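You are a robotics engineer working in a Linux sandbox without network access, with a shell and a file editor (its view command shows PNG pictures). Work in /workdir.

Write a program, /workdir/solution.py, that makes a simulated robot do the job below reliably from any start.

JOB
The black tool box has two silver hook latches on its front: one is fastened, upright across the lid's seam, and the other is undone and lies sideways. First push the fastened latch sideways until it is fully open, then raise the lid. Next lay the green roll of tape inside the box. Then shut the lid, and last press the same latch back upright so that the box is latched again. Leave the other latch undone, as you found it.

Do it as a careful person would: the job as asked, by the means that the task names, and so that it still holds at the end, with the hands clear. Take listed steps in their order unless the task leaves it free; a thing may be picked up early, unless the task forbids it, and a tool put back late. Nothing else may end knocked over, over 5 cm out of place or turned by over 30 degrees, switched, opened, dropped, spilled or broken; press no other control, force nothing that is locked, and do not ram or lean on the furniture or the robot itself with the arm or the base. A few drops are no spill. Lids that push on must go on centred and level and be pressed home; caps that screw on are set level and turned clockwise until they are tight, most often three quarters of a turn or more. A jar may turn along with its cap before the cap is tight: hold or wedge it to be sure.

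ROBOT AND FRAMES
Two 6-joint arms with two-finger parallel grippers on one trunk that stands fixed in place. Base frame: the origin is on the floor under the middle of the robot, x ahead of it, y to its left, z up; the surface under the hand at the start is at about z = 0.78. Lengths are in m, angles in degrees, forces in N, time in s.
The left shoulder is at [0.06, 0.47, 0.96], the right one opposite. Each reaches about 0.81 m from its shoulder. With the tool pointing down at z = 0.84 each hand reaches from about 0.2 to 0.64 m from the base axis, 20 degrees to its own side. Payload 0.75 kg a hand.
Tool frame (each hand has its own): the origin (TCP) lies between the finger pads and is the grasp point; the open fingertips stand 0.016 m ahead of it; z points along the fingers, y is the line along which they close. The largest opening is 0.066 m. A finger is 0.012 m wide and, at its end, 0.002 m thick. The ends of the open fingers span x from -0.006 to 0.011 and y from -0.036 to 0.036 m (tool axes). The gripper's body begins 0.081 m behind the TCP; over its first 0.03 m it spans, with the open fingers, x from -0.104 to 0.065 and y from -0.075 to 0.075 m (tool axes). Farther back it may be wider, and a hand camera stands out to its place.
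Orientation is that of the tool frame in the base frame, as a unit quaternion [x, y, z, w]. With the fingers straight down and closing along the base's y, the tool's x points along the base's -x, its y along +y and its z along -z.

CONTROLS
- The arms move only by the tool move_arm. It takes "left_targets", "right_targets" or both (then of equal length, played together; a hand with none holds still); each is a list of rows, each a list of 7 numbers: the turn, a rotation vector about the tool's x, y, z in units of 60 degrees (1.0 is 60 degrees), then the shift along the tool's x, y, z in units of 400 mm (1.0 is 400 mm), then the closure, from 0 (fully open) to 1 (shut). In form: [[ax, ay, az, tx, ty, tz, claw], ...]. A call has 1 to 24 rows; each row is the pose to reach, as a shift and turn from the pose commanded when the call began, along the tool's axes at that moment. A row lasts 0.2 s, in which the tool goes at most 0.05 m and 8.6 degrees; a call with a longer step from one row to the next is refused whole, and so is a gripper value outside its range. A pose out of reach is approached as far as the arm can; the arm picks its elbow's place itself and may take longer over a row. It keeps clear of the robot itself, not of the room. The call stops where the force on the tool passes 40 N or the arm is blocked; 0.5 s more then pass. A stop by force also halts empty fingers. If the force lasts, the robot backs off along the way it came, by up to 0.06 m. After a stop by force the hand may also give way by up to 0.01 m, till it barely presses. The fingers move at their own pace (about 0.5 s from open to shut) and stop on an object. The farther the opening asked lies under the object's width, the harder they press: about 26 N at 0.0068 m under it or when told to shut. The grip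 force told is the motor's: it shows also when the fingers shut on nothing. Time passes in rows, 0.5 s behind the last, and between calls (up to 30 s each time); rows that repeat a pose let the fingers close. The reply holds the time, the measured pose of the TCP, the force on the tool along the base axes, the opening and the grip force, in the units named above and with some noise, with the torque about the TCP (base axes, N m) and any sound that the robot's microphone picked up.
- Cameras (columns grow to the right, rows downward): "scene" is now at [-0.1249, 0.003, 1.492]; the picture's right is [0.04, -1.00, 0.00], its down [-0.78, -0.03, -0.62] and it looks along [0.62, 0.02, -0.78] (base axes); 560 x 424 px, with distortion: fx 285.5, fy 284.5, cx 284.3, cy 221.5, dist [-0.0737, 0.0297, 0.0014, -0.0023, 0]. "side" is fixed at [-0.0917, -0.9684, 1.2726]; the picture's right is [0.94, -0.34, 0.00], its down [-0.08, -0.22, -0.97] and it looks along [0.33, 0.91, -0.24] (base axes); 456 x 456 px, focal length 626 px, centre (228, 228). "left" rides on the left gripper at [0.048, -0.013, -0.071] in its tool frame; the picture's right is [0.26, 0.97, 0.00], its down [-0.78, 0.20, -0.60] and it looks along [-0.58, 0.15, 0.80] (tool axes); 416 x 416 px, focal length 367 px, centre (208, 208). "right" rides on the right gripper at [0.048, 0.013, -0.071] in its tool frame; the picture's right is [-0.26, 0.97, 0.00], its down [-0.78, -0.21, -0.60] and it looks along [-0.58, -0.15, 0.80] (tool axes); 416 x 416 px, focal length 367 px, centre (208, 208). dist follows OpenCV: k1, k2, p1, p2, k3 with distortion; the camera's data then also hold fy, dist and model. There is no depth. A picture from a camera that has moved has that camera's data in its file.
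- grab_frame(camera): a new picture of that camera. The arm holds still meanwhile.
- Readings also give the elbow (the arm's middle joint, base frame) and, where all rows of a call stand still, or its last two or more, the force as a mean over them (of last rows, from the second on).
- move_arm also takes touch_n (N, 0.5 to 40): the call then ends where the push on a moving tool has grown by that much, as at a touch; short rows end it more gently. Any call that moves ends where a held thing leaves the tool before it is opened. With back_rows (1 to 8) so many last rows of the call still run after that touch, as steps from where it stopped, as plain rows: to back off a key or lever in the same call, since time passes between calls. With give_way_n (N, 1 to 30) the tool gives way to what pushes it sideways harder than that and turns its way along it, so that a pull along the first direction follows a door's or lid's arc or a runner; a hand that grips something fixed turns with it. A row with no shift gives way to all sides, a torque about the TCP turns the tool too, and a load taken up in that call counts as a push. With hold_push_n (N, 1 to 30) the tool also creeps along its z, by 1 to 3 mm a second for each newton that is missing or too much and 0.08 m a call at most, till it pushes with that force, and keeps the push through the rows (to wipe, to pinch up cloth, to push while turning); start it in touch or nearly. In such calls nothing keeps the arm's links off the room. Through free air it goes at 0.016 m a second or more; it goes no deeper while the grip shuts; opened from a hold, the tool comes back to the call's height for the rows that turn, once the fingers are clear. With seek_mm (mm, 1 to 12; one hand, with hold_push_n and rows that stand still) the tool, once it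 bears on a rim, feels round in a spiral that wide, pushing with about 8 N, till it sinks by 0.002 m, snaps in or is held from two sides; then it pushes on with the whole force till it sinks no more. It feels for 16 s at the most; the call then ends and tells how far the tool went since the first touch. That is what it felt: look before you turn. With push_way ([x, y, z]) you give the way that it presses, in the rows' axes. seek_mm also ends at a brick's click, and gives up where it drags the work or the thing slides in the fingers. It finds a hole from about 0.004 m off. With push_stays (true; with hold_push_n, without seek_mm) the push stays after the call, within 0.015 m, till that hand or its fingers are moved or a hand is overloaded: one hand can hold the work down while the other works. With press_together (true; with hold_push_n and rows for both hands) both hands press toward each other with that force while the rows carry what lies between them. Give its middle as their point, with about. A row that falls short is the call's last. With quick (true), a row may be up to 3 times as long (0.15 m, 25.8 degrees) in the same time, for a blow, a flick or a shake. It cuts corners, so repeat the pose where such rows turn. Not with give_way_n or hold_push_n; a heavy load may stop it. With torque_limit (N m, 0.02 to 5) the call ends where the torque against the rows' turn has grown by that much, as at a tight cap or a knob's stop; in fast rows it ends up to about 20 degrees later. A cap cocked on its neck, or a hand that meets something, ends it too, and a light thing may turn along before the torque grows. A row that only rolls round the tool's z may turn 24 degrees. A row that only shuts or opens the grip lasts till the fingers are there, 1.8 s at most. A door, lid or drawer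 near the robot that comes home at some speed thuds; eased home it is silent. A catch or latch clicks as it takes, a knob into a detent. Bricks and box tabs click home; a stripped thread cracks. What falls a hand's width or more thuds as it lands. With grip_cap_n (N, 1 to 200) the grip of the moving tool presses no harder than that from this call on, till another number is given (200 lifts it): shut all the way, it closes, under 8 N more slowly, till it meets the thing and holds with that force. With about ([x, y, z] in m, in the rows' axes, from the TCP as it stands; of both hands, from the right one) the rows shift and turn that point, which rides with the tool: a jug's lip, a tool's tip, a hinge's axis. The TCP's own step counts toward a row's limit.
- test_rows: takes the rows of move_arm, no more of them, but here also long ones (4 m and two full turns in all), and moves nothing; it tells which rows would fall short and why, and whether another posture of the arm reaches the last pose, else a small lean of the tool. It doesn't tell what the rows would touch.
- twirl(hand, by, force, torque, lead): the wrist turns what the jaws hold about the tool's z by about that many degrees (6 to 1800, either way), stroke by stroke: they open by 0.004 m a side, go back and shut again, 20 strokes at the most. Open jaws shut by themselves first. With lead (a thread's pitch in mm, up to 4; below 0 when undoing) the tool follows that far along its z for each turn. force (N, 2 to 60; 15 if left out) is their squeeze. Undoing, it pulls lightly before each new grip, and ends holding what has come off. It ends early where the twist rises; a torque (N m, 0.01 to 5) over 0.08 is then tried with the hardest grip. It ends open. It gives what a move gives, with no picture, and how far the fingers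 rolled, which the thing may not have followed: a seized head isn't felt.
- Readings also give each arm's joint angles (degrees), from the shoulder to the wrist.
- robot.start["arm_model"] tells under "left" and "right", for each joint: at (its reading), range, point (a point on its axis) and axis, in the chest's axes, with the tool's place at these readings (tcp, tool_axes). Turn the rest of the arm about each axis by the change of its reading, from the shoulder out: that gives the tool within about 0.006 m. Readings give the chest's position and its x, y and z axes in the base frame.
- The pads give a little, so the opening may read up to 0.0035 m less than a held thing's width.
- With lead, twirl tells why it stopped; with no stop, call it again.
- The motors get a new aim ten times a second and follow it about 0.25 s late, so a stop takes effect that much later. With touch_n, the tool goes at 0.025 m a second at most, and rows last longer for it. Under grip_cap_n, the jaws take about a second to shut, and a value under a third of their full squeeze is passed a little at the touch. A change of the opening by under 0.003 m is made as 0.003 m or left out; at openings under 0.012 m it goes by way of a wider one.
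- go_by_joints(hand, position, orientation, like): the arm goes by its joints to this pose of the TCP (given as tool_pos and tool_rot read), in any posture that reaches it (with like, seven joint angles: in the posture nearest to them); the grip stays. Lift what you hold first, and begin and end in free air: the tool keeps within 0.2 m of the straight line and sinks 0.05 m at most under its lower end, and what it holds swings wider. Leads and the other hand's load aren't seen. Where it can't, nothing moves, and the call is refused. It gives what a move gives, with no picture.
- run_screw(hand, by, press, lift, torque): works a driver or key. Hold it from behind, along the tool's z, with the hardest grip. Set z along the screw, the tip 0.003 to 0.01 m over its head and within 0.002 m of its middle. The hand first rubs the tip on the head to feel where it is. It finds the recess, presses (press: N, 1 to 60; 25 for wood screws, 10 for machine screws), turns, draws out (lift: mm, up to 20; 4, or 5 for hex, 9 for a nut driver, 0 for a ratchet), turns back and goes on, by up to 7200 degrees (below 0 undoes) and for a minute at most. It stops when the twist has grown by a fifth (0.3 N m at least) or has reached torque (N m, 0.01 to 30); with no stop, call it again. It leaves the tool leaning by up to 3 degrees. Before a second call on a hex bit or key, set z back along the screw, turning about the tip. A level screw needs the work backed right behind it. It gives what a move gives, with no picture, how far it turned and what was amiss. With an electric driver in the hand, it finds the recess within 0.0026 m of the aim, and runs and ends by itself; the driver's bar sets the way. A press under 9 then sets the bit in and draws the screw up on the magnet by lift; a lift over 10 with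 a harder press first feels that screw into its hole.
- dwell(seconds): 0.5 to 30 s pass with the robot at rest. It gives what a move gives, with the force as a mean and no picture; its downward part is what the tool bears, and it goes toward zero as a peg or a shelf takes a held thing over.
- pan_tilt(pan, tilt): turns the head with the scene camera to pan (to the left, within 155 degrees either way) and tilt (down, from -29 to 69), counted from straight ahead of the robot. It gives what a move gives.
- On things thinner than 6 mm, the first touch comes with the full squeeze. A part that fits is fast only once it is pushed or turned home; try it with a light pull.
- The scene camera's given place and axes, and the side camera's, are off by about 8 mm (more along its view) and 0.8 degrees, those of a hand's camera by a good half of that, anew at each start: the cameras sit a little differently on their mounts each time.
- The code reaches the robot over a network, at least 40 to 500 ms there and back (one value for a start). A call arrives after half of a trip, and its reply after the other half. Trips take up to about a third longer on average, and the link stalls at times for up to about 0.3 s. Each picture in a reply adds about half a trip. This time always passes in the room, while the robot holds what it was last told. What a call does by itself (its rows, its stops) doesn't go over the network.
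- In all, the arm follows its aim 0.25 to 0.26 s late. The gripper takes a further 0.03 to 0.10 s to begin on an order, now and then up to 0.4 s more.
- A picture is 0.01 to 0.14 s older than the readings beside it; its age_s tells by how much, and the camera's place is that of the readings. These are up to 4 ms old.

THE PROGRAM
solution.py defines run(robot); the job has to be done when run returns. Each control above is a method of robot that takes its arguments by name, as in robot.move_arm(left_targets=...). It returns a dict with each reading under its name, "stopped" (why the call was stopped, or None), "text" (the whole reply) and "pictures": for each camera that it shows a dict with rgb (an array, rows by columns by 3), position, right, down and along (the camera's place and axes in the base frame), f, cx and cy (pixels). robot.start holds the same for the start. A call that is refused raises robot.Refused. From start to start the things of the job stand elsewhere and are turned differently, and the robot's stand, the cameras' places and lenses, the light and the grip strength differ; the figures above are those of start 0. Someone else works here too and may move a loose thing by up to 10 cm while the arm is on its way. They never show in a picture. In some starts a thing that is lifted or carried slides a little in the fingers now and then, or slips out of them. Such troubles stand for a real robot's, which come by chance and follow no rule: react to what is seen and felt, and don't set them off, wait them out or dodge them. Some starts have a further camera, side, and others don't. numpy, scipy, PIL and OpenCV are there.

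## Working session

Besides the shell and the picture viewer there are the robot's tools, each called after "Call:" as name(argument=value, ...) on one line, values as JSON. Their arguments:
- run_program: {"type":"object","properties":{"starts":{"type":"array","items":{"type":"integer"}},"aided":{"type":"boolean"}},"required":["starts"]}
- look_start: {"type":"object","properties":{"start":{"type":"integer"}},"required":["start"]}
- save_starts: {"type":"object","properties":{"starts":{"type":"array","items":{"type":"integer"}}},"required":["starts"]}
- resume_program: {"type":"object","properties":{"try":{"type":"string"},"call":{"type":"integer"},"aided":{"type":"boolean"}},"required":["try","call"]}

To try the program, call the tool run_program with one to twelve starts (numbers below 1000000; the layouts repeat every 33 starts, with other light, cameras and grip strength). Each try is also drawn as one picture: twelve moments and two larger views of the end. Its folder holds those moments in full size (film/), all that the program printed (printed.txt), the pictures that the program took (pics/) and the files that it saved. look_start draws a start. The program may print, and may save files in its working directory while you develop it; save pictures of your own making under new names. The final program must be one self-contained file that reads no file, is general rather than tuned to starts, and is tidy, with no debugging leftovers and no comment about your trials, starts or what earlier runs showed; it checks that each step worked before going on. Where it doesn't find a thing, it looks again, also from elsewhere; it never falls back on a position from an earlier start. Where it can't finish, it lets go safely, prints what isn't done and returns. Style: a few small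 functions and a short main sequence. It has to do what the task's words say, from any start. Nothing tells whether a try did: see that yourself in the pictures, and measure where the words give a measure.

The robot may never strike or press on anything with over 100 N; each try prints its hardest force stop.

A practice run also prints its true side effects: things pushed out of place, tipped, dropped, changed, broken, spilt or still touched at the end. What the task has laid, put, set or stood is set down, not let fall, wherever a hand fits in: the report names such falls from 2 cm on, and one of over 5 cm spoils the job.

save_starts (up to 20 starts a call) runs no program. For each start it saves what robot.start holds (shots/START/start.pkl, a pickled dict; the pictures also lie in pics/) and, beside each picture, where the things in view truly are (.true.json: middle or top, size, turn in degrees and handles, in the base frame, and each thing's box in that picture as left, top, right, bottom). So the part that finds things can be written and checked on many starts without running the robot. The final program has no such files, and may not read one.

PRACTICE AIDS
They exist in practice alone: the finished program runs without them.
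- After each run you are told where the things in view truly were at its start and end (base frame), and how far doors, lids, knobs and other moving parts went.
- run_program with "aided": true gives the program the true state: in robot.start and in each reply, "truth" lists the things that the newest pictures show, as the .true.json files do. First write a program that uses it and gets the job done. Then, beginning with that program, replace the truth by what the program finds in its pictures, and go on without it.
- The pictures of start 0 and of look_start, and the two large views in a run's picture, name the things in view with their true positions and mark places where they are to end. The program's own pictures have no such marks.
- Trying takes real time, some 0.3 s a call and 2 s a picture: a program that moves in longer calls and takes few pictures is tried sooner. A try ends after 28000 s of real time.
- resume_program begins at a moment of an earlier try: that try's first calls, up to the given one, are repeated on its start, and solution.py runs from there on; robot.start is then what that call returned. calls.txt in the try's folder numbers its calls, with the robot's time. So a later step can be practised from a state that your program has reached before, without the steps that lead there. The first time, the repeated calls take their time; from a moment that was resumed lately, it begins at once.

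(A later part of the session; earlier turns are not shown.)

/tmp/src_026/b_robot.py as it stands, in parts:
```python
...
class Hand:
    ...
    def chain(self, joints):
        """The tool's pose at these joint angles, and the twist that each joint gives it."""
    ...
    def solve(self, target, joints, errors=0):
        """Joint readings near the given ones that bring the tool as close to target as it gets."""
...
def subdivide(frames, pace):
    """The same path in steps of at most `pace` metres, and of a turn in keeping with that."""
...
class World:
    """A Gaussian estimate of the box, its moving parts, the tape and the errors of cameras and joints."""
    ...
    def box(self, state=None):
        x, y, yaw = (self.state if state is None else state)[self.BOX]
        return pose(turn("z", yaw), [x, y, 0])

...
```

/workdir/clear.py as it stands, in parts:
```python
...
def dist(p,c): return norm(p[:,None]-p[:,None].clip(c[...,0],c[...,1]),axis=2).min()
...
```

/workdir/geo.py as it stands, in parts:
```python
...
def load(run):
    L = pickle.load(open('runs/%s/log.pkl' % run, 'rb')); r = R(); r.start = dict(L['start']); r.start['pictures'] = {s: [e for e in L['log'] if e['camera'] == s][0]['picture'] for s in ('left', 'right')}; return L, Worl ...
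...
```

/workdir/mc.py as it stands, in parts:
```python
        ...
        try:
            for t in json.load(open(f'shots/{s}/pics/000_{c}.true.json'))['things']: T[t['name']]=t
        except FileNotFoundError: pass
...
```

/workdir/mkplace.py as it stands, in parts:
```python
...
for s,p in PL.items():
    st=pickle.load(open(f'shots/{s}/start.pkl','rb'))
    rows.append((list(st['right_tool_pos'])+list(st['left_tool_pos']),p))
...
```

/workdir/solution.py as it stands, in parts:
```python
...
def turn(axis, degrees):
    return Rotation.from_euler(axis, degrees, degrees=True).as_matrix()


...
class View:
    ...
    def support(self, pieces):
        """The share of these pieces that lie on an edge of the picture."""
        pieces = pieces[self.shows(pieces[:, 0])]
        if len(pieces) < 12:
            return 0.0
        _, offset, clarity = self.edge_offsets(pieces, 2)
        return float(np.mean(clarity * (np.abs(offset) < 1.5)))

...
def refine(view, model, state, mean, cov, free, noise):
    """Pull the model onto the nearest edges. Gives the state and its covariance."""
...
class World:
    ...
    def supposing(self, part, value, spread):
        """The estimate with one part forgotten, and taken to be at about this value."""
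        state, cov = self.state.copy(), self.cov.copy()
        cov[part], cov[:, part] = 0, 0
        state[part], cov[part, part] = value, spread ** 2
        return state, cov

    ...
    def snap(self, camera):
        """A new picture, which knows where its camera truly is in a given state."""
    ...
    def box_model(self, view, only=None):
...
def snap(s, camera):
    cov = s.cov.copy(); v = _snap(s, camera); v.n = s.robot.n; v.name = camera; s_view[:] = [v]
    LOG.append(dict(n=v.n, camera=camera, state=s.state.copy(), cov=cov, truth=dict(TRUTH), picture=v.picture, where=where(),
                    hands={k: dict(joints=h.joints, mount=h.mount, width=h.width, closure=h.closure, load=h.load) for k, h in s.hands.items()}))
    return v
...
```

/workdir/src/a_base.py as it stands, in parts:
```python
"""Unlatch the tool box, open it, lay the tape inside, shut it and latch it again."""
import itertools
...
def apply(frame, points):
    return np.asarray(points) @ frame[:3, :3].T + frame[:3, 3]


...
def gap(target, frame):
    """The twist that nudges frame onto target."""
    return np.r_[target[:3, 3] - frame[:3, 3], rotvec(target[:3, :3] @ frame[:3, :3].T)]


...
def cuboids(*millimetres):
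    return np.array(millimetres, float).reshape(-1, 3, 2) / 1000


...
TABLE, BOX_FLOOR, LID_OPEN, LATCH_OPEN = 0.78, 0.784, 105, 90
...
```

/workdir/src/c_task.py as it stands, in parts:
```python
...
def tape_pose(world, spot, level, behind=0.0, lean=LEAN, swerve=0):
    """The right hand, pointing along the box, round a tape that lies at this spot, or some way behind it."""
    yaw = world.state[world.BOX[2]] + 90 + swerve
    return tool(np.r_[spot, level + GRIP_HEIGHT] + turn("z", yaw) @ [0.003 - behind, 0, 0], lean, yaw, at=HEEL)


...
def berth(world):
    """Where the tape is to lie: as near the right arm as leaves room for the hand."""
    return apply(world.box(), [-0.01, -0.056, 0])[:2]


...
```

```bash
cd /workdir && cut -c1-250 runs/030_start6/notes.txt | sed -n '/pick_tape/,$p' | head -40; cat deck3.py | head -50; grep -rh "test_rows" -A2 runs/00*/printed.txt | head -10
```

```text
move 79 pick_tape right err [-1.9  3.  -3.2] F [3.6 1.3 6.3] w 65.6 lead [ 0.3  1.1  0.1  0.1 -0.1 -0.2] T h 90.0 l 105.0 b [0.39, 0.1] -90.0 t [0.306, -0.148, 0.789] 0
  look 80 pick_tape right match 1.00  shift [-0.4 -0.2 -0.7] [103.9] [386.5 110.9  -0.6] [ 304.1 -143.1] 0.2s T h 90.0 l 105.0 b [0.39, 0.1] -90.0 t [0.306, -0.148, 0.789] 0
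     tape 80 right True [ 304.1 -143.1] T h 90.0 l 105.0 b [0.39, 0.1] -90.0 t [0.306, -0.148, 0.789] 0
move 81 pick_tape right err [-1.   2.8 -1.7] F [3.  2.  5.9] w 65.6 lead [-0.5  0.5  0.5 -0.3 -0.3  0.1] T h 90.0 l 105.0 b [0.39, 0.1] -90.0 t [0.306, -0.148, 0.789] 0
move 82 pick_tape right err [-0.1 -0.3  1.3] F [11.5  7.1 -6.5] w 65.6 lead [-0.5 -0.9  0.2 -1.  -0.1  0.6] T h 90.0 l 105.0 b [0.39, 0.1] -90.0 t [0.306, -0.148, 0.789] 0
  look 83 pick_tape right match 1.00  shift [1.1 2.1 2.4] [103.9] [386.1 110.4  -0.6] [ 303.2 -144.7] 0.2s T h 90.0 l 105.0 b [0.39, 0.1] -90.0 t [0.306, -0.148, 0.789] 0
     tape 83 right True [ 303.2 -144.7] T h 90.0 l 105.0 b [0.39, 0.1] -90.0 t [0.306, -0.148, 0.789] 0
move 84 pick_tape right err [0.6 0.1 0.3] F [-9.5 -7.6  4.3] w 65.6 lead [ 0.1  0.8 -0.5 -0.5 -0.4  0.4] T h 90.0 l 105.0 b [0.39, 0.1] -90.0 t [0.306, -0.148, 0.789] 0
  look 85 pick_tape right match 1.00  shift [0.3 0.  0.1] [103.9] [386.2 110.4  -0.6] [ 303.4 -144.7] 0.2s T h 90.0 l 105.0 b [0.39, 0.1] -90.0 t [0.306, -0.148, 0.789] 0
     tape 85 right True [ 303.4 -144.7] T h 90.0 l 105.0 b [0.39, 0.1] -90.0 t [0.306, -0.148, 0.789] 0
move 86 pick_tape right err [ 0.3 -0.1 -0.4] F [-7.8 -8.   6.3] w 65.6 lead [ 0.2  0.6 -0.4 -0.6 -0.6  0.7] T h 90.0 l 105.0 b [0.39, 0.1] -90.0 t [0.306, -0.148, 0.789] 0
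move 87 pick_tape right err [-1.2 -0.6 -0.5] F [-8.5 -8.4  4.8] w 65.6 lead [ 0.2  0.6 -0.5 -0.3 -0.7  0.4] T h 90.0 l 105.0 b [0.39, 0.1] -90.0 t [0.306, -0.148, 0.789] 0
move 89 pick_tape right err [0.9 1.5 1.3] F [  7.5  10.1 -10.1] w 60.2 lead [-0.4 -1.1  0.9  1.  -0.1 -1.1] T h 90.0 l 105.0 b [0.39, 0.1] -90.0 t [0.307, -0.16, 0.799] 0
move 90 stow_tape right err [-0.7 -1.4 -0.1] F [-3.7 -0.4 -9. ] w 60.2 lead [-0.1 -1.  -0.4  0.2 -0.2 -0.3] T h 90.0 l 105.0 b [0.39, 0.1] -90.0 t [0.306, -0.162, 0.829] 1
move 91 stow_tape right err [2.2 0.1 3. ] F [  7.8   4.4 -10.4] w 60.2 lead [ 0.1 -0.3  0.5  0.3  0.1 -0.5] T h 90.0 l 105.0 b [0.39, 0.1] -90.0 t [0.217, -0.208, 0.834] 15
   !! 92 move_arm ["right hand out of reach, approached as far as the arm can: row 2 (row 2: the arm would meet the robot's body; short by 0.014 m and 0.0 degrees)"]
move 92 stow_tape right err [-18.5 -59.1  19.3] F [ -3.8 -10.8  11.3] w 60.2 lead [-0. -0. -0. -0. -0.  0.] T h 90.0 l 105.0 b [0.39, 0.1] -90.0 t [0.224, -0.193, 0.824] 14
   !! 93 move_arm ["right hand out of reach, approached as far as the arm can: row 1 (row 1: the arm would meet the robot's body; short by 0.019 m and 0.0 degrees)"]
move 93 stow_tape right err [-18.4 -58.9  19.2] F [ -2.9 -10.2  10.3] w 60.2 lead [-0. -0. -0. -0. -0.  0.] T h 90.0 l 105.0 b [0.39, 0.1] -90.0 t [0.224, -0.193, 0.824] 14
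   !! 94 move_arm ["right hand out of reach, approached as far as the arm can: row 1 (row 1: the arm would meet the robot's body; short by 0.019 m and 0.0 degrees)"]
move 94 stow_tape right err [-18.2 -58.6  19.3] F [-2.8 -8.6  8.5] w 60.2 lead [-0. -0. -0. -0. -0.  0.] T h 90.0 l 105.0 b [0.39, 0.1] -90.0 t [0.224, -0.193, 0.824] 14
   !! 95 move_arm ["right hand out of reach, approached as far as the arm can: row 1 (row 1: the arm would meet the robot's body; short by 0.018 m and 0.0 degrees)"]
move 95 stow_tape right err [-18.2 -58.5  19.4] F [-2.4 -8.   8.7] w 60.2 lead [ 0.  0.  0.  0.  0. -0.] T h 90.0 l 105.0 b [0.39, 0.1] -90.0 t [0.225, -0.192, 0.824] 14
move 96 at_work right err [ 0.1  0.2 -0. ] F [-1.9 -6.8  7.6] w 60.2 lead [ 0.1 -0.1  0.   0.2 -0.1 -0.2] T h 90.0 l 105.0 b [0.39, 0.1] -90.0 t [0.225, -0.192, 0.824] 14
move 97 at_work right err [-5.5  3.2 -6.5] F [  1.5   0.8 -10.9] w 60.2 lead [-1.5 -0.6 -1.4  1.5  1.4 -2. ] T h 90.0 l 105.0 b [0.39, 0.1] -90.0 t [0.218, -0.191, 1.04] 13
move 98 at_work right err [-3.6  3.1 -1.9] F [ -8.9  -4.5 -10.2] w 60.2 lead [-1.3  0.7 -1.4 -0.1  0.7 -0.5] T h 90.0 l 105.0 b [0.39, 0.1] -90.0 t [0.239, -0.333, 1.066] 39
  look 100 survey scene match 0.87  shift  [103.9] [386.  110.3  -0.6] [ 248.9 -103.1] 2.3s T h 90.0 l 105.0 b [0.39, 0.1] -90.0 t [0.239, -0.333, 1.066] 39
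     tape 101 scene False [ 248.9 -103.1] T h 90.0 l 105.0 b [0.39, 0.1] -90.0 t [0.239, -0.333, 1.067] 39
move 102 find_tape right err [ 2.  -4.2  6.1] F [11.6  5.2  7.3] w 60.2 lead [-0.6 -0.4 -0.5 -0.2  0.3 -0.3] T h 90.0 l 105.0 b [0, 0] -90.0 t [0.483, -0.3, 1.014] 30
  look 103 find_tape right match 0.00 REJECTED shift [0. 0. 0.] [103.9] [386.  110.3  -0.6] [ 248.9 -103.1] 0.4s T h 90.0 l 105.0 b [0, 0] -90.0 t [0.483, -0.3, 1.014] 30
     tape 103 right False [ 248.9 -103.1] T h 90.0 l 105.0 b [0, 0] -90.0 t [0.483, -0.3, 1.014] 30
move 104 find_tape right err [ 0.9 -0.5 -4.7] F [2.1 0.1 6.8] w 60.2 lead [-0.5  0.7 -0.7 -0.1  0.5 -0.5] T h 90.0 l 105.0 b [0.39, 0.1] -90.0 t [0.33, -0.362, 1.003] 31
  look 105 find_tape right match 0.20 REJECTED shift [0. 0. 0.] [103.9] [386.  110.3  -0.6] [ 248.9 -103.1] 0.5s T h 90.0 l 105.0 b [0.39, 0.1] -90.0 t [0.33, -0.362, 1.003] 31
     tape 105 right False [ 248.9 -103.1] T h 90.0 l 105.0 b [0.39, 0.1] -90.0 t [0.33, -0.362, 1.003] 31
move 106 find_tape right err [0.7 2.3 2.6] F [12.6 14.5  8.4] w 60.2 lead [-0.5 -1.8  0.9  0.1 -0.5 -0.5] T h 90.0 l 105.0 b [0.39, 0.1] -90.0 t [0.38, -0.087, 1.011] 31
  look 107 find_tape right match 0.00 REJECTED shift [0. 0. 0.] [103.9] [386.  110.3  -0.6] [ 248.9 -103.1] 0.4s T h 90.0 l 105.0 b [0.39, 0.1] -90.0 t [0.38, -0.087, 1.011] 31
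     tape 107 right False [ 248.9 -103.1] T h 90.0 l 105.0 b [0.39, 0.1] -90.0 t [0.38, -0.087, 1.011] 31
move 108 at_work right err [-0.2 -0.  -0.3] F [11.2 13.3  6.4] w 60.2 lead [-0.5 -1.7  0.8 -0.1 -0.4 -0.5] T h 90.0 l 105.0 b [0.39, 0.1] -90.0 t [0.38, -0.088, 1.011] 32
move 109 at_work right err [ 0.4 -1.8 -5. ] F [-18.3 -20.8 -13.5] w 60.2 lead [-0.5  0.2 -1.2  0.1  0.7 -0.3] T h 90.0 l 105.0 b [0.39, 0.1] -90.0 t [0.38, -0.09, 1.043] 32
move 110 at_work right err [-2.3 -1.   4.2] F [9.  7.8 5.8] w 60.2 lead [-0.7 -0.4 -0.5 -0.2  0.9 -0.2] T h 90.0 l 105.0 b [0.39, 0.1] -90.0 t [0.241, -0.337, 1.072] 36
from geo import *
for run in sys.argv[1:]:
    L, w = load(run); h=w.left; ck=pickle.load(open('runs/'+run+'/check.pkl','rb'))
    print(run)
    for m in L['moves']:
        if m['side']!='left' or m['n']<ck['6'][0]: continue
        aim=h.chain(m['q']+m['lead'])[0]; c=apply(aim,[0,0,-0.08])*1000; p=apply(aim, HEEL+[0,-0.0335,0])*1000; p2=apply(aim, HEEL+[0,0.0335,0])*1000
        if c[2]<905: print(m['n'], 'c',c,'heel',p, p2,'wrist',apply(aim,[0,0,-0.15])*1000,'pitch %.1f'%np.degrees(np.arccos(-aim[2,2])), np.degrees(m['q']), np.degrees(m['lead']))
```

```bash
cd /workdir && cut -c1-230 runs/030_start13/notes.txt | sed -n '/CHECKPOINT 4/,$p' | head -70; grep -n "test_rows" *.py | head; cat deck.py deck2.py | head -70
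```

```text
CHECKPOINT 4 75
  look 77 survey scene match 0.88  shift  [104.5] [390.  236.5  -6.5] [0. 0.] 0.6s T h 90.0 l 105.0 b [0.386, 0.22] -97.0 t [0.459, -0.141, 0.789] 0
     tape 78 scene True [ 468. -124.] T h 90.0 l 105.0 b [0.386, 0.22] -97.0 t [0.459, -0.141, 0.789] 0
move 79 pick_tape right err [ 0.6  3.2 -8.2] F [4.7 2.7 7.1] w 66.1 lead [ 0.2  0.5  0.6 -0.5 -0.3 -0.1] T h 90.0 l 105.0 b [0.386, 0.22] -97.0 t [0.459, -0.141, 0.789] 0
  look 80 pick_tape right match 0.99  shift [-0.2  0.8 -0.4] [104.5] [390.2 237.1  -6.5] [ 461.8 -142.9] 0.2s T h 90.0 l 105.0 b [0.386, 0.22] -97.0 t [0.459, -0.141, 0.789] 0
     tape 80 right True [ 461.8 -142.9] T h 90.0 l 105.0 b [0.386, 0.22] -97.0 t [0.459, -0.141, 0.789] 0
move 81 pick_tape right err [-3.9  2.9 -0.4] F [3.8 2.3 5.5] w 66.1 lead [-0.3  0.6  0.2 -0.8 -0.4  0.5] T h 90.0 l 105.0 b [0.386, 0.22] -97.0 t [0.459, -0.141, 0.789] 0
move 82 pick_tape right err [-0.8 -0.6 -1.3] F [-12.8  -4.6   3.1] w 66.1 lead [-0.2  0.5 -0.7 -1.1 -0.5  0.8] T h 90.0 l 105.0 b [0.386, 0.22] -97.0 t [0.459, -0.141, 0.789] 0
  look 83 pick_tape right match 0.99  shift [0.6 1.9 2.9] [104.5] [389.7 236.5  -6.6] [ 459.5 -143.2] 0.3s T h 90.0 l 105.0 b [0.386, 0.22] -97.0 t [0.459, -0.141, 0.789] 0
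     tape 83 right True [ 459.5 -143.2] T h 90.0 l 105.0 b [0.386, 0.22] -97.0 t [0.459, -0.141, 0.789] 0
move 84 pick_tape right err [0.1 1.7 1.6] F [-11.9  -6.9   5.6] w 66.1 lead [ 0.1  0.5 -0.5 -1.  -0.7  0.7] T h 90.0 l 105.0 b [0.386, 0.22] -97.0 t [0.459, -0.141, 0.789] 0
move 85 pick_tape right err [-0.  -0.5 -0.5] F [1.7 2.3 3.4] w 66.1 lead [-0.2  0.4  0.4 -1.3 -0.9  1.1] T h 90.0 l 105.0 b [0.386, 0.22] -97.0 t [0.459, -0.141, 0.789] 0
  look 86 pick_tape right match 0.99  shift [-1.  -0.7 -0. ] [104.6] [389.2 235.9  -6.7] [ 457.7 -143.8] 0.2s T h 90.0 l 105.0 b [0.386, 0.22] -97.0 t [0.459, -0.141, 0.789] 0
     tape 86 right True [ 457.7 -143.8] T h 90.0 l 105.0 b [0.386, 0.22] -97.0 t [0.459, -0.141, 0.789] 0
move 87 pick_tape right err [-0.1 -0.3  0.1] F [-12.4  -7.2   5.5] w 66.1 lead [-0.   0.6 -0.3 -0.1 -0.9  0.1] T h 90.0 l 105.0 b [0.386, 0.22] -97.0 t [0.459, -0.141, 0.789] 0
move 88 pick_tape right err [ 0.7 -0.7 -0.6] F [-12.7  -8.8   4.7] w 66.1 lead [ 0.   0.5 -0.4 -0.6 -0.6  0.1] T h 90.0 l 105.0 b [0.386, 0.22] -97.0 t [0.459, -0.141, 0.789] 0
move 90 pick_tape right err [-1.3  0.4 -2.5] F [  2.1   2.1 -10.2] w 60.8 lead [-0.  -1.6 -0.3 -1.1 -0.2  1. ] T h 90.0 l 105.0 b [0.386, 0.22] -97.0 t [0.458, -0.14, 0.796] 0
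   !! 91 move_arm ['stopped in row 3 (right hand): the held thing left the tool; the commanded pose is now the measured one']
move 91 stow_tape right err [-0.1 -0.2 -0.4] F [-6.  -2.6 -0.6] w 45.1 lead [ 0.  0. -0. -0.  0.  0.] T h 90.0 l 105.0 b [0.386, 0.22] -97.0 t [0.456, -0.141, 0.789] 0
move 92 at_work right err [0.1 0.1 0.1] F [-5.1 -2.8 -0.5] w 45.1 lead [-0. -0.  0.  0. -0. -0.] T h 90.0 l 105.0 b [0.386, 0.22] -97.0 t [0.456, -0.141, 0.789] 0
move 93 at_work right err [  0.8  -0.3 -11. ] F [-2.3 -1.4 -9.6] w 45.1 lead [-0.  -1.1 -0.9 -0.1  0.2  0. ] T h 90.0 l 105.0 b [0.386, 0.22] -97.0 t [0.456, -0.141, 0.789] 0
move 94 at_work right err [-2.3  1.4  4.6] F [9.3 6.2 6.1] w 45.1 lead [-0.   0.2 -0.2 -0.3  0.8 -0.1] T h 90.0 l 105.0 b [0.386, 0.22] -97.0 t [0.456, -0.141, 0.789] 0
  look 97 survey scene match 0.91  shift  [104.5] [389.2 236.2  -6.9] [ 457.6 -143.8] 0.7s T h 90.0 l 105.0 b [0.386, 0.22] -97.0 t [0.456, -0.141, 0.789] 0
     tape 98 scene True [ 462. -124.] T h 90.0 l 105.0 b [0.386, 0.22] -97.0 t [0.456, -0.141, 0.789] 0
move 99 pick_tape right err [ 1.9 -2.1 -6.1] F [3.4 2.6 7.4] w 66.1 lead [ 0.   1.   0.2 -0.2 -0.2 -0. ] T h 90.0 l 105.0 b [0.386, 0.22] -97.0 t [0.456, -0.141, 0.789] 0
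  look 100 pick_tape right match 0.99  shift [-0.5  1.4 -1.3] [104.5] [389.3 236.7  -6.9] [ 453.8 -141.8] 0.2s T h 90.0 l 105.0 b [0.386, 0.22] -97.0 t [0.456, -0.141, 0.789] 0
     tape 100 right True [ 453.8 -141.8] T h 90.0 l 105.0 b [0.386, 0.22] -97.0 t [0.456, -0.141, 0.789] 0
move 101 pick_tape right err [-0.3  2.1 -0.9] F [3.9 0.9 6.2] w 66.1 lead [-0.2  0.7  0.4 -0.4 -0.3  0.4] T h 90.0 l 105.0 b [0.386, 0.22] -97.0 t [0.456, -0.141, 0.789] 0
move 102 pick_tape right err [-0.8 -0.7 -1.7] F [11.8  4.4 -7.3] w 66.1 lead [-0.1 -1.3  0.4 -0.7 -0.3  0.7] T h 90.0 l 105.0 b [0.386, 0.22] -97.0 t [0.456, -0.141, 0.789] 0
move 103 pick_tape right err [ 0.3 -0.7  0.5] F [14.4  5.8 -5.7] w 66.1 lead [-0.  -1.1  0.1 -0.5 -0.1  0.2] T h 90.0 l 105.0 b [0.386, 0.22] -97.0 t [0.456, -0.141, 0.789] 0
  look 104 pick_tape right match 0.99  shift [0.2 0.3 2. ] [104.5] [389.2 236.6  -6.9] [ 453.5 -142.1] 0.2s T h 90.0 l 105.0 b [0.386, 0.22] -97.0 t [0.456, -0.141, 0.789] 0
     tape 104 right True [ 453.5 -142.1] T h 90.0 l 105.0 b [0.386, 0.22] -97.0 t [0.456, -0.141, 0.789] 0
move 105 pick_tape right err [-1.7 -0.5 -0.7] F [-11.8  -8.6   5.7] w 66.1 lead [ 0.2  0.7 -0.7 -0.5 -0.2  0.3] T h 90.0 l 105.0 b [0.386, 0.22] -97.0 t [0.456, -0.141, 0.789] 0
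  look 106 pick_tape right match 0.99  shift [-0.9 -1.1 -0.3] [104.5] [389.1 236.3  -6.9] [ 453.  -142.6] 0.2s T h 90.0 l 105.0 b [0.386, 0.22] -97.0 t [0.456, -0.141, 0.789] 0
     tape 106 right True [ 453.  -142.6] T h 90.0 l 105.0 b [0.386, 0.22] -97.0 t [0.456, -0.141, 0.789] 0
move 107 pick_tape right err [-0.2  0.5 -0.2] F [-11.5  -8.1   5.5] w 66.1 lead [ 0.1  0.8 -0.9 -0.7  0.2  0.8] T h 90.0 l 105.0 b [0.386, 0.22] -97.0 t [0.456, -0.141, 0.789] 0
move 108 pick_tape right err [0.7 0.  0.9] F [-11.9  -9.1   4.8] w 66.1 lead [ 0.1  0.8 -0.7 -0.6  0.1  0.3] T h 90.0 l 105.0 b [0.386, 0.22] -97.0 t [0.456, -0.141, 0.789] 0
move 110 pick_tape right err [-2.5  0.3 -4.7] F [10.5  5.8 -8.7] w 60.8 lead [ 0.  -1.7  0.6  0.  -0.2  0.1] T h 90.0 l 105.0 b [0.386, 0.22] -97.0 t [0.453, -0.141, 0.792] 1
move 111 stow_tape right err [-0.3 -0.   0.1] F [-3.9 -0.5 -9.6] w 60.8 lead [-0.  -1.5 -0.7 -0.6  0.3  0.6] T h 90.0 l 105.0 b [0.386, 0.22] -97.0 t [0.453, -0.14, 0.823] 0
move 112 stow_tape right err [ 2.  -0.3  3. ] F [13.9  9.1 -6.7] w 60.8 lead [ 0.2 -1.2  0.2 -0.5 -0.2  0.8] T h 90.0 l 105.0 b [0.386, 0.22] -97.0 t [0.412, -0.113, 0.832] 1
move 113 stow_tape right err [ 1.1 -0.2  1.3] F [-11.3 -13.3   3. ] w 60.8 lead [ 0.2  0.7 -0.5  0.  -0.1  0.1] T h 90.0 l 105.0 b [0.386, 0.22] -97.0 t [0.419, -0.033, 0.804] 0
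move 114 stow_tape right err [0.3 0.7 0.3] F [4.4 3.  4.6] w 60.8 lead [ 0.1  0.7  0.6  1.1 -0.1 -1. ] T h 90.0 l 105.0 b [0.386, 0.22] -97.0 t [0.418, -0.032, 0.803] 0
move 115 stow_tape right err [ 1.8 -5.6 -3. ] F [-13.4 -19.9   3.4] w 60.8 lead [ 0.9  0.7 -0.8  0.2  0.2  0.5] T h 90.0 l 105.0 b [0.388, 0.228] -97.0 t [0.422, -0.009, 0.798] 0
move 116 stow_tape right err [1.1 1.5 1.2] F [-12.1 -18.6   5.8] w 60.8 lead [ 0.7  0.6 -0.3  1.3 -0.4 -0.7] T h 90.0 l 105.0 b [0.388, 0.235] -97.0 t [0.422, -0.002, 0.794] 0
move 118 stow_tape right err [-3.1  4.2 -0.2] F [12.  11.3 -7.1] w 66.1 lead [-0.2 -1.2  0.1 -0.6  0.8  0.8] T h 90.0 l 105.0 b [0.388, 0.235] -97.0 t [0.415, -0.003, 0.789] 0
move 119 at_work right err [-0.1 -0.2  0.2] F [11.2  8.9 -8.2] w 66.1 lead [-0.2 -1.2  0.1 -0.3  0.7  0.5] T h 90.0 l 105.0 b [0.388, 0.235] -97.0 t [0.415, -0.003, 0.789] 0
move 120 at_work right err [-1.1 -3.3 -0.3] F [ 1.3  0.3 -6.6] w 66.1 lead [ 0.1 -1.  -0.7 -0.1 -0.1  0.1] T h 90.0 l 105.0 b [0.388, 0.235] -97.0 t [0.415, -0.003, 0.789] 0
move 121 at_work right err [-0.5 -0.6  4.2] F [8.1 7.9 6.2] w 66.1 lead [-0.1  0.1  0.  -0.2  0.4 -0.1] T h 90.0 l 105.0 b [0.388, 0.235] -97.0 t [0.415, -0.003, 0.789] 0
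  look 123 survey scene match 0.88  shift  [104.3] [391.6 250.6  -6.6] [420.1  -5.2] 1.0s T h 90.0 l 105.0 b [0.388, 0.235] -97.0 t [0.415, -0.003, 0.789] 0
     tape 124 scene True [418.  14.] T h 90.0 l 105.0 b [0.388, 0.235] -97.0 t [0.415, -0.003, 0.789] 0
move 125 pick_tape right err [ 1.2  1.2 -8.6] F [3.9 4.6 6.4] w 66.1 lead [ 0.1  0.8  0.2  0.2  0.2 -0.3] T h 90.0 l 105.0 b [0.388, 0.235] -97.0 t [0.415, -0.003, 0.789] 0
  look 126 pick_tape right match 1.00  shift [-2.   1.4 -2.9] [104.3] [391.7 250.9  -6.6] [412.4  -5.4] 0.7s T h 90.0 l 105.0 b [0.388, 0.235] -97.0 t [0.415, -0.003, 0.789] 0
     tape 126 right True [412.4  -5.4] T h 90.0 l 105.0 b [0.388, 0.235] -97.0 t [0.415, -0.003, 0.789] 0
move 127 pick_tape right err [0.8 0.4 0.7] F [4.7 3.3 5.4] w 66.1 lead [-0.2  0.6  0.7  0.9 -0.5 -0.8] T h 90.0 l 105.0 b [0.388, 0.235] -97.0 t [0.415, -0.003, 0.789] 0
  look 128 pick_tape right match 0.98  shift [1.4 0.3 2.4] [104.3] [391.7 250.9  -6.6] [411.9  -6.4] 0.3s T h 90.0 l 105.0 b [0.388, 0.235] -97.0 t [0.415, -0.003, 0.789] 0
     tape 128 right True [411.9  -6.4] T h 90.0 l 105.0 b [0.388, 0.235] -97.0 t [0.415, -0.003, 0.789] 0
move 129 pick_tape right err [ 0.3 -0.  -0.3] F [-3.9 -5.5  5.4] w 66.1 lead [ 0.2  0.7 -0.3  0.4 -0.1 -0.2] T h 90.0 l 105.0 b [0.388, 0.235] -97.0 t [0.415, -0.003, 0.789] 0
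  look 130 pick_tape right match 0.91  shift [-0.4 -1.2  0.4] [104.3] [391.5 250.7  -6.6] [411.8  -7.1] 0.2s T h 90.0 l 105.0 b [0.388, 0.235] -97.0 t [0.415, -0.003, 0.789] 0
     tape 130 right True [411.8  -7.1] T h 90.0 l 105.0 b [0.388, 0.235] -97.0 t [0.415, -0.003, 0.789] 0
move 131 pick_tape right err [-1.5 -1.  -0.2] F [-12.  -12.8   4.7] w 66.1 lead [ 0.2  0.8 -0.5  0.3  0.3  0. ] T h 90.0 l 105.0 b [0.388, 0.235] -97.0 t [0.415, -0.003, 0.789] 0
move 132 pick_tape right err [0.8 1.3 0.4] F [-10.   -9.1   4.6] w 66.1 lead [ 0.1  0.7 -0.1  1.  -0.4 -0.8] T h 90.0 l 105.0 b [0.388, 0.235] -97.0 t [0.415, -0.003, 0.789] 0
move 133 pick_tape right err [-0.9  0.3 -1.6] F [13.5 11.5 -5.5] w 66.1 lead [ 0.1 -1.3  0.5  0.2 -0.2 -0.2] T h 90.0 l 105.0 b [0.388, 0.235] -97.0 t [0.415, -0.003, 0.789] 0
move 134 pick_tape right err [-2.6 -0.7 -2.1] F [-2.5 -2.7 -8.4] w 66.1 lead [-0.  -1.4 -0.4  0.4 -0.  -0.1] T h 90.0 l 105.0 b [0.388, 0.235] -97.0 t [0.415, -0.003, 0.789] 0
move 135 pick_tape right err [-0.1 -0.   2.3] F [-10.5 -13.2   4.1] w 66.1 lead [ 0.2  0.7 -0.7 -0.3  0.1  0.8] T h 90.0 l 105.0 b [0.388, 0.235] -97.0 t [0.415, -0.003, 0.789] 0
move 137 pick_tape right err [-0.8 -0.7 -5. ] F [13.7 14.7 -7.5] w 61.0 lead [-0.2 -1.5  0.1  0.3  0.3 -0.1] T h 90.0 l 105.0 b [0.388, 0.235] -97.0 t [0.412, -0.02, 0.79] 1
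move 138 lay_in_box right err [ 1.8 -1.3  0.4] F [ 2.3  4.4 -6.9] w 61.0 lead [ 0.  -1.5 -0.8 -0.2  0.4  0.6] T h 90.0 l 105.0 b [0.388, 0.235] -97.0 t [0.413, -0.021, 0.952] 1
move 139 lay_in_box right err [0.5 0.8 2.8] F [14.7 19.4  4.6] w 60.8 lead [-0.  -1.4  0.4  0.6 -0.3 -0.5] T h 90.0 l 105.0 b [0.388, 0.235] -97.0 t [0.345, -0.065, 0.994] 26
  look 140 lay_in_box right match 0.80  shift [3.9 7.  1.8] [104.3] [389.6 248.2  -7. ] [412.6  -5. ] 1.9s T h 90.0 l 105.0 b [0.388, 0.235] -97.0 t [0.345, -0.065, 0.994] 26
move 141 stow_tape right err [ 0.3 -1.7  1.7] F [3.1 4.7 6.8] w 60.8 lead [-0.2  0.8  0.2  0.6 -0.3 -0.4] T h 90.0 l 105.0 b [0.388, 0.235] -97.0 t [0.411, -0.024, 1.046] 1
move 143 stow_tape right err [0.7 1.8 4.3] F [-0.7 -2.4  9.1] w 59.9 lead [ 0.1  1.   0.5  0.8 -0.5 -0.7] T h 90.0 l 105.0 b [0.388, 0.235] -97.0 t [0.411, -0.02, 0.79] 0
e3.py:19:    r=robot.test_rows(left_targets=[[0,0,0,0,0,1.5,0]]);print(r)
import pickle, glob, sys, numpy as np
src = open('src/a_base.py').read() + open('src/b_robot.py').read()
exec(src)
class R: pass
for d in sorted(sum([glob.glob('runs/%s_*' % a) for a in sys.argv[1:]], [])):
    try: L = pickle.load(open(d + '/log.pkl', 'rb'))
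    except Exception: continue
    r = R(); r.start = L['start']; h = Hand(r, 'left')
    out = []
    for m in L['moves']:
        if m['side'] != 'left': continue
        aim = h.chain(m['q'] + m['lead'])[0]; rd = h.chain(m['q'])[0]
        c = apply(aim, [0, 0, -0.08])
        if c[2] < 0.935: out.append('%d:(%.0f,%.0f|%.0f)' % (m['n'], c[0] * 1000, c[2] * 1000, apply(rd, [0, 0, -0.08])[2] * 1000))
    print(d[5:], ' '.join(out))
from geo import *
R_=[]
for d in sorted(sum([glob.glob('runs/%s_*' % a) for a in sys.argv[1:]], [])):
    L, w = load(d[5:]); h=w.left; ck=pickle.load(open(d+'/check.pkl','rb'))
    if '6' not in ck: continue
    row=[]
    for a,b in ((2,3),(3,4),(5,6),(6,7)):
        n0=ck[str(a)][0]; n1=ck[str(b)][0] if str(b) in ck else 9999; out=[]
        for m in L['moves']:
            if m['side']!='left' or not n0<m['n']<n1: continue
            aim=h.chain(m['q']+m['lead'])[0]; c=apply(aim,[0,0,-0.08])*1000; p=apply(aim, HEEL+[0,-0.0335,0])*1000
            out.append((c[2],c[0],p[2],p[0],np.degrees(np.arccos(-aim[2,2]))))
        row.append(min(out) if out else (999,0,0,0,0))
    R_.append((row[3], d[5:], row))
for _,d,row in sorted(R_)[:24]: print(d.ljust(13), ' | '.join('c %.0f,%.0f heel %.0f,%.0f p%.0f'%r for r in row))
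print(np.sort([r[2][1][0] for r in R_])[:12], np.sort([r[2][2][0] for r in R_])[:12])
```

```bash
cd /workdir && cat src/a_base.py src/b_robot.py src/c_task.py > solution.py && cat > reach.py <<'E'
import numpy as np, pickle, json, types
from solution import *
import clear as C
WALLS=cuboids((-104,104,-200,-196,780,903),(-104,-100,-200,200,780,903),(100,104,-200,200,780,903))
def room(B,f):
    p=apply(inv(B)@f,C.HAND); return [round(1000*C.dist(p,WALLS[k:k+1])) for k in range(3)]
rows=[]
for s in range(33):
    st=pickle.load(open(f'shots/{s}/start.pkl','rb')); T={}
    for c in ('scene','left','right','side'):
        try:
            for t in json.load(open(f'shots/{s}/pics/000_{c}.true.json'))['things']: T[t['name']]=t
        except FileNotFoundError: pass
    w=World(types.SimpleNamespace(start=st)); b=T['tool box']; r=w.right
    out=[]
    for dy in (0,.015,.03,.045):
        w.state[:3]=[b['centre'][0],b['centre'][1]+dy,b['yaw']+90]
        j=r.joints
        for f in subdivide([r.frame,tape_pose(w,berth(w),BOX_FLOOR+.2,.27,10),tape_pose(w,berth(w),BOX_FLOOR+.09,.03),tape_pose(w,berth(w),BOX_FLOOR)],.03): j=r.solve(f,j)
        g=gap(r.chain(j)[0],f); out.append('%s %.1f° el %.0f room %s'%(np.round(g[:3]*1000),np.degrees(norm(g[3:])),np.degrees(j[2]),room(w.box(),r.chain(j)[0])))
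    if norm(g[:3])>0.0005: print(s,b['centre'][:2],b['yaw']+90,'\n   '+'\n   '.join(out))
print(np.degrees(r.limits))
E
python3 reach.py; grep -h "too far\|test_rows\|would" runs/00[0-9]*/printed.txt | cut -c1-600 | head -5
```

```text
8 [0.342, 0.208] 5.0 
   [-0. -0. -0.] 0.0° el 44 room [29, 12, 32]
   [-0. -0. -0.] 0.0° el 34 room [29, 12, 32]
   [-2. -4.  1.] 1.1° el 28 room [24, 8, 35]
   [ -6. -11.   2.] 2.8° el 28 room [16, 2, 41]
10 [0.44, 0.15] 0.0 
   [-0. -0. -0.] 0.0° el 44 room [29, 12, 32]
   [-0. -0. -0.] 0.0° el 35 room [29, 12, 32]
   [-2. -2.  0.] 0.6° el 27 room [27, 10, 34]
   [-6. -8.  1.] 2.2° el 28 room [20, 4, 40]
13 [0.387, 0.221] -7.0 
   [-0. -0. -0.] 0.0° el 28 room [29, 12, 32]
   [-4. -7.  1.] 1.7° el 28 room [20, 8, 36]
   [ -8. -15.   2.] 3.4° el 28 room [10, 3, 40]
   [-12. -23.   4.] 5.1° el 29 room [2, 0, 43]
22 [0.339, 0.224] 5.0 
   [-0. -0. -0.] 0.0° el 34 room [29, 12, 32]
   [-2. -4.  1.] 1.0° el 28 room [25, 9, 35]
   [ -6. -11.   2.] 2.8° el 28 room [16, 2, 41]
   [ -9. -19.   3.] 4.5° el 28 room [7, 0, 46]
26 [0.44, 0.15] 0.0 
   [-0. -0. -0.] 0.0° el 44 room [29, 12, 32]
   [-0. -0. -0.] 0.0° el 35 room [29, 12, 32]
   [-2. -2.  0.] 0.6° el 28 room [27, 10, 34]
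   [-6. -8.  1.] 2.2° el 28 room [20, 4, 40]
[[-175. -104.    2. -175. -105. -175.]
 [ 175.   70.  178.  175.  126.  175.]]
{'stopped': None, 'text': 'left hand would fall short: row 1 (row 1: joint 2 at its end (1 is at the shoulder); short by 0.234 m and 0.0 degrees; no clear posture reaches the last pose from here)', 'left hand would fall short': 'row 1 (row 1: joint 2 at its end (1 is at the shoulder); short by 0.234 m and 0.0 degrees; no clear posture reaches the last pose from here)', 'truth': [{'name': 'right tool box hook', 'centre': [0.279, 0.032, 0.905], 'moves': 'turns', 'axis': [1.0, 0.0, 0.0], 'pivot': [0.282, 0.038, 0.881], 'now': 0.0, 'shut_open': [0.0, 90.0]}, {'name': 'tool box lid', 'centre': [0.3
```

```bash
cd /workdir && python3 - <<'E'
import cv2, numpy as np, pickle
L=pickle.load(open('runs/030_start13/log.pkl','rb'))['log']
np.set_printoptions(precision=1,suppress=True,linewidth=200)
for e in L:
    if 'after' in e and e['n']<80: print(e['n'],e['camera'],'%.2f'%e['match'],e['after'][:3]*[1000,1000,1],e['after'][8:11]*1000,np.degrees(e['after'][11:14]),np.degrees(e['after'][20:26]))
ims=[cv2.imread('runs/030_start13/fit_%03d.jpg'%n) for n in (5,12,45,14)]
ims=[cv2.resize(i[250:600,250:720],(800,596),interpolation=cv2.INTER_CUBIC) for i in ims[:3]]+[cv2.resize(ims[3],(800,596))]
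cv2.imwrite('v/a.png',np.vstack([np.hstack(ims[:2]),np.hstack(ims[2:])]))
E
```

```text
5 scene 0.81 [379.9 209.3  -6.9] [0.2 0.5 2. ] [-0.2  0.1 -0.1] [0. 0. 0. 0. 0. 0.]
7 left 0.86 [381.2 218.3  -6.9] [-1.5  0.2  3.6] [-0.1 -0.4 -0. ] [0. 0. 0. 0. 0. 0.]
12 scene 0.78 [380.8 216.5  -7. ] [-1.5  0.2  4.5] [-0.1 -0.4 -0. ] [0. 0. 0. 0. 0. 0.]
14 right 0.72 [385.6 227.5  -5.3] [-2.6 -1.3  7.5] [ 0.2 -0.9 -0.9] [-1.4 -0.1  0.5  4.5 -1.2  2.7]
20 left 0.90 [385.5 227.9  -5.5] [-2.7 -1.3  7.7] [ 0.2 -1.  -0.9] [-1.3 -0.1  0.5  4.5 -1.1  2.9]
22 left 0.84 [388.7 227.2  -5.9] [-2.9 -1.5  8.6] [ 0.3 -0.9 -0.7] [-1.3 -0.1  0.4  4.5 -1.2  3.2]
24 left 0.85 [389.3 227.7  -6. ] [-2.9 -1.5  8.7] [ 0.3 -0.9 -0.7] [-1.3 -0.1  0.4  4.4 -1.2  3.2]
26 left 0.90 [388.6 227.4  -6. ] [-2.9 -1.5  8.7] [ 0.3 -0.9 -0.7] [-1.3 -0.1  0.4  4.4 -1.2  3.2]
28 left 0.84 [388.8 227.   -6. ] [-2.9 -1.5  8.7] [ 0.3 -0.9 -0.7] [-1.3 -0.1  0.4  4.4 -1.2  3.2]
30 left 0.91 [388.4 227.   -6. ] [-2.9 -1.6  8.7] [ 0.3 -0.9 -0.7] [-1.4 -0.1  0.4  4.5 -1.2  3.2]
32 left 0.79 [388.3 226.7  -5.8] [-2.9 -1.6  8.7] [ 0.3 -0.9 -0.7] [-1.4 -0.1  0.4  4.5 -1.2  3.2]
36 left 0.86 [387.6 227.2  -5.7] [-2.9 -1.5  8.7] [ 0.3 -0.9 -0.7] [-1.3 -0.1  0.4  4.5 -1.2  3.2]
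45 scene 0.90 [387.3 244.4  -6. ] [-3.  -1.8 10.5] [ 0.2 -0.9 -0.7] [-1.3 -0.1  0.5  4.5 -1.2  3.2]
49 left 0.81 [391.7 237.   -5.2] [-1.2 -2.6 11.8] [ 0.4 -0.6 -0.8] [-1.8 -0.4  0.9  4.6 -1.2  2.9]
51 left 0.87 [391.8 236.7  -5.1] [-1.1 -2.7 11.7] [ 0.4 -0.6 -0.8] [-1.8 -0.4  0.9  4.6 -1.2  2.9]
55 left 0.88 [392.  236.2  -5. ] [-1.1 -2.7 11.8] [ 0.4 -0.6 -0.8] [-1.9 -0.4  0.9  4.6 -1.2  2.8]
57 left 0.83 [391.9 235.5  -5. ] [-0.9 -2.8 11.9] [ 0.4 -0.5 -0.8] [-1.9 -0.4  0.9  4.6 -1.2  2.8]
59 left 0.85 [391.8 235.6  -4.7] [-0.9 -2.8 11.8] [ 0.4 -0.5 -0.9] [-1.9 -0.5  1.   4.6 -1.2  2.8]
61 left 0.85 [391.7 235.   -4.6] [-0.7 -2.9 11.8] [ 0.4 -0.5 -0.9] [-2.  -0.5  1.   4.6 -1.2  2.7]
63 left 0.79 [391.5 234.2  -4.5] [-0.6 -2.9 11.8] [ 0.4 -0.5 -0.9] [-2.  -0.5  1.   4.6 -1.2  2.6]
65 left 0.68 [391.7 234.   -4.6] [-0.6 -2.9 11.8] [ 0.4 -0.5 -0.9] [-2.  -0.5  1.1  4.6 -1.2  2.6]
67 left 0.61 [391.2 234.   -4.5] [-0.6 -2.9 11.7] [ 0.4 -0.5 -0.9] [-2.  -0.5  1.1  4.6 -1.2  2.6]
69 left 0.92 [391.7 233.7  -4.6] [-0.6 -2.9 11.8] [ 0.4 -0.5 -0.9] [-2.  -0.5  1.1  4.6 -1.2  2.6]
75 scene 0.86 [389.9 236.7  -6.5] [-0.3 -3.2 13.1] [ 0.4 -0.5 -0.9] [-2.  -0.5  1.1  4.6 -1.2  2.7]
77 scene 0.88 [390.  236.5  -6.5] [-0.  -3.4 13.6] [ 0.3 -0.6 -0.8] [-2.  -0.6  1.1  4.7 -1.2  2.7]
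```

View /workdir/v/a.png

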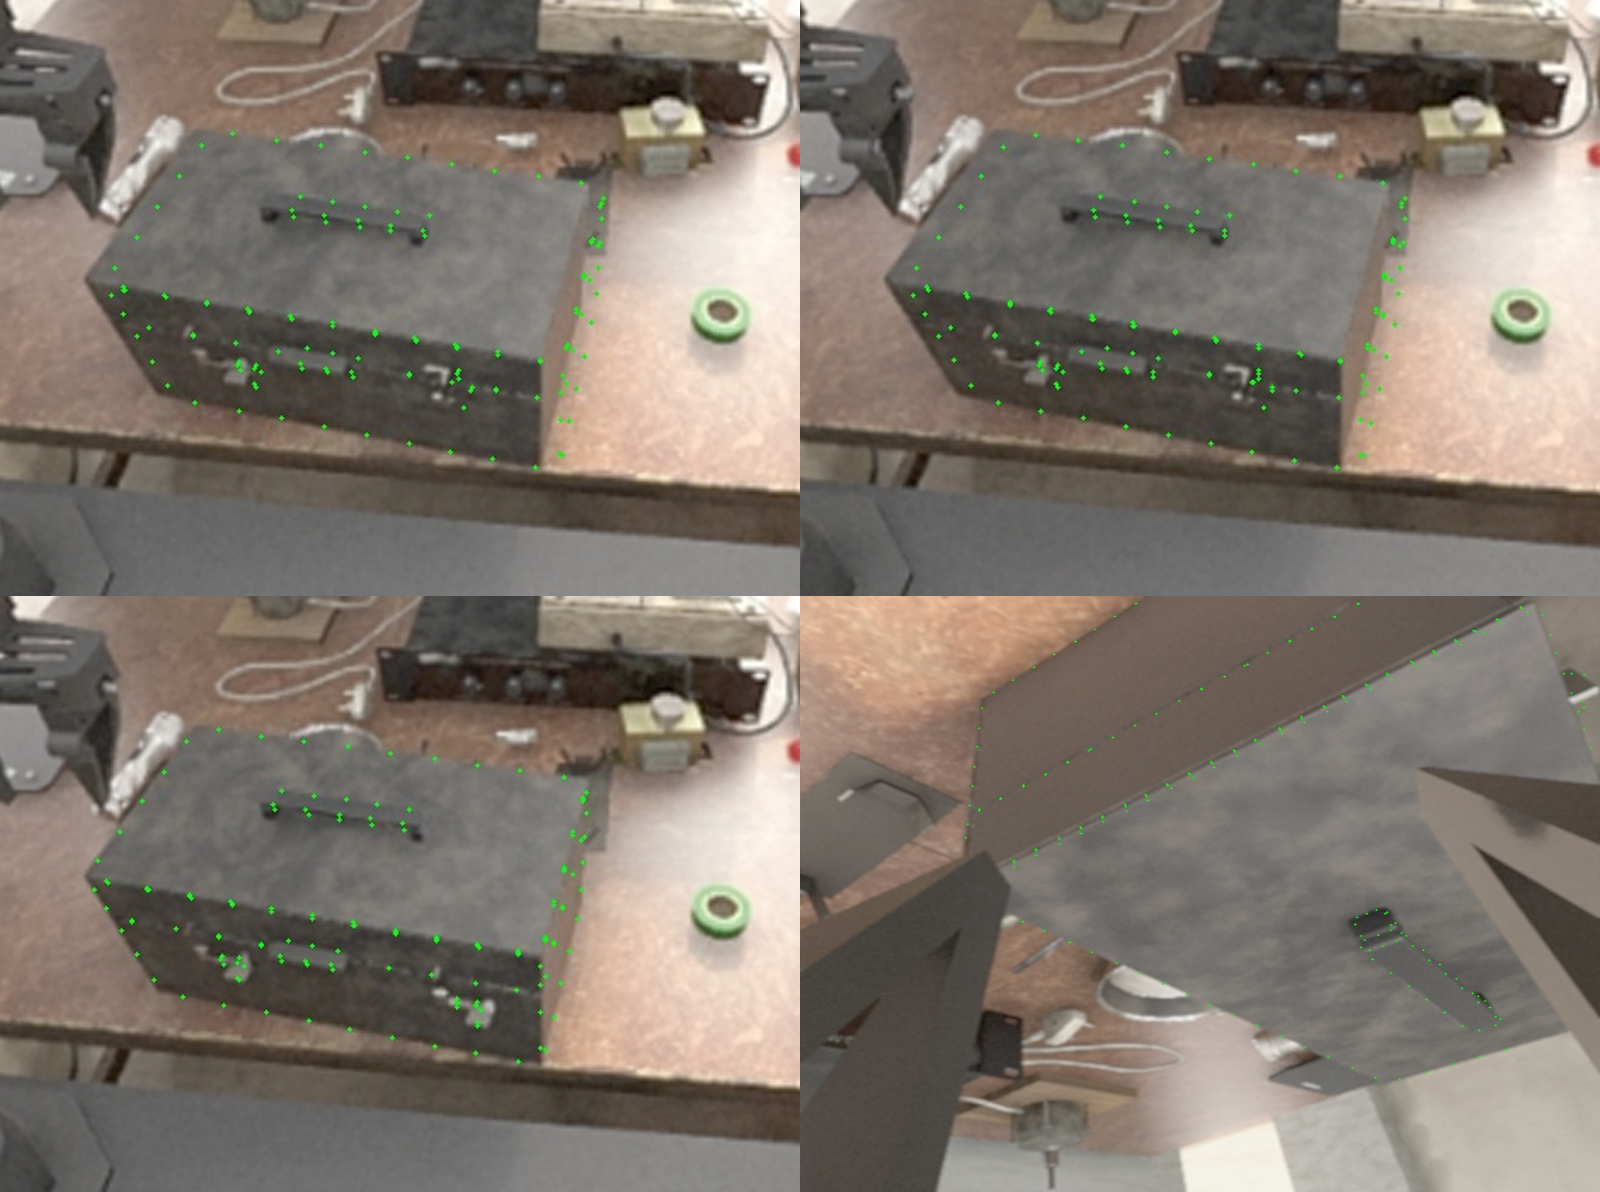

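```bash
cd /workdir && cat geo.py | head -40; nproc; cat > sfit.py <<'E'
import glob, pickle, sys, types, time, numpy as np
from multiprocessing import Pool
import solution as S
from solution import *
cv2.setNumThreads(1)
def one(f):
    L=pickle.load(open(f,'rb')); out=[]
    es=[e for e in L['log'] if e['camera']=='scene' and 'after' in e]
    for e in es[:1]+es[3:4]:
        w=World.__new__(World); w.state,w.cov=e['state'].copy(),e['cov'].copy(); w.hands={}
        w.robot=types.SimpleNamespace(grab_frame=lambda camera:{'pictures':{camera:e['picture']}})
        v=w.snap('scene'); m=w.box_model(v); lid=0 if e['after'][3]<50 else 105
        mean,cov=w.supposing(w.LID,lid,2.5); free=[0,1,2,3]+v.errors; res=[]
        for dy in (0,-.015,.015):
            s0=e['after'].copy(); s0[:2]+=turn('z',s0[2])[:2,1]*dy
            s,_=refine(v,m,s0,mean,cov,free,3.0); res.append((v.support(m(s,0)(s)),(s[1]-e['after'][1])*1000))
        b=max(res)
        out.append((f[5:-8],e['n'],lid,e['match'],b[0],b[1]))
    return out
if __name__=='__main__':
    R=sum(Pool(4).map(one,sorted(glob.glob('runs/02[2-9]*/log.pkl')+glob.glob('runs/03*/log.pkl'))),[])
    print(len(R),'fits; match quantiles',np.quantile([r[3] for r in R],[0,.05,.25,.5,1]))
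    for r in R:
        if abs(r[5])>3 or r[3]<.82: print('%s %d lid %d  %.2f -> %.2f  dy %.0f'%r)
E
time python3 sfit.py
```

```text
import pickle, glob, sys, numpy as np
exec(open('src/a_base.py').read() + open('src/b_robot.py').read() + open('src/c_task.py').read())
np.set_printoptions(precision=1, suppress=True, linewidth=200)
class R: pass
def load(run):
    L = pickle.load(open('runs/%s/log.pkl' % run, 'rb')); r = R(); r.start = dict(L['start']); r.start['pictures'] = {s: [e for e in L['log'] if e['camera'] == s][0]['picture'] for s in ('left', 'right')}; return L, World(r)
if __name__ == '__main__':
    L, w = load(sys.argv[1]); h = w.left
    for e in L['log']:
        if e['n'] in map(int, sys.argv[2:]):
            w.state = e['after']; h.joints = e['hands']['left']['joints']; h.errors = w.state[w.ERRORS['left']]
            f = inv(pose(position=PIVOTS[0])) @ inv(w.box()) @ h.frame
            print(e['n'], 'latch', w.state[4], 'joints', np.degrees(h.joints), 'errors', np.degrees(h.errors))
            print('  mount', gap(e['hands']['left']['mount'], h.nominal_mount) * [1000, 1000, 1000, 57, 57, 57])
            print('  rot', np.degrees(rotvec(f[:3, :3] @ tool([0, 0, 0], 55, 5)[:3, :3].T)))
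            print(apply(f, fingers(FINGER, 0.066)[1]) * 1000)
    print(np.degrees(h.limits))
    for m in L['moves']:
        if m['side'] == 'left' and int(sys.argv[2]) - 3 <= m['n'] <= int(sys.argv[-1]) + 1: print(m['n'], np.degrees(m['q']), np.degrees(m['lead']), np.degrees(m['sag']), m['err'] * [1000, 1000, 1000, 57, 57, 57])
2
69 fits; match quantiles [0.77183042 0.83009599 0.88590604 0.93063764 0.99230769]
030_start128 77 lid 105  0.77 -> 0.78  dy -0
030_start13 5 lid 0  0.81 -> 0.90  dy 17
030_start62 76 lid 105  0.82 -> 0.82  dy 0
real	0m18.532s
user	0m35.610s
sys	0m0.774s
```

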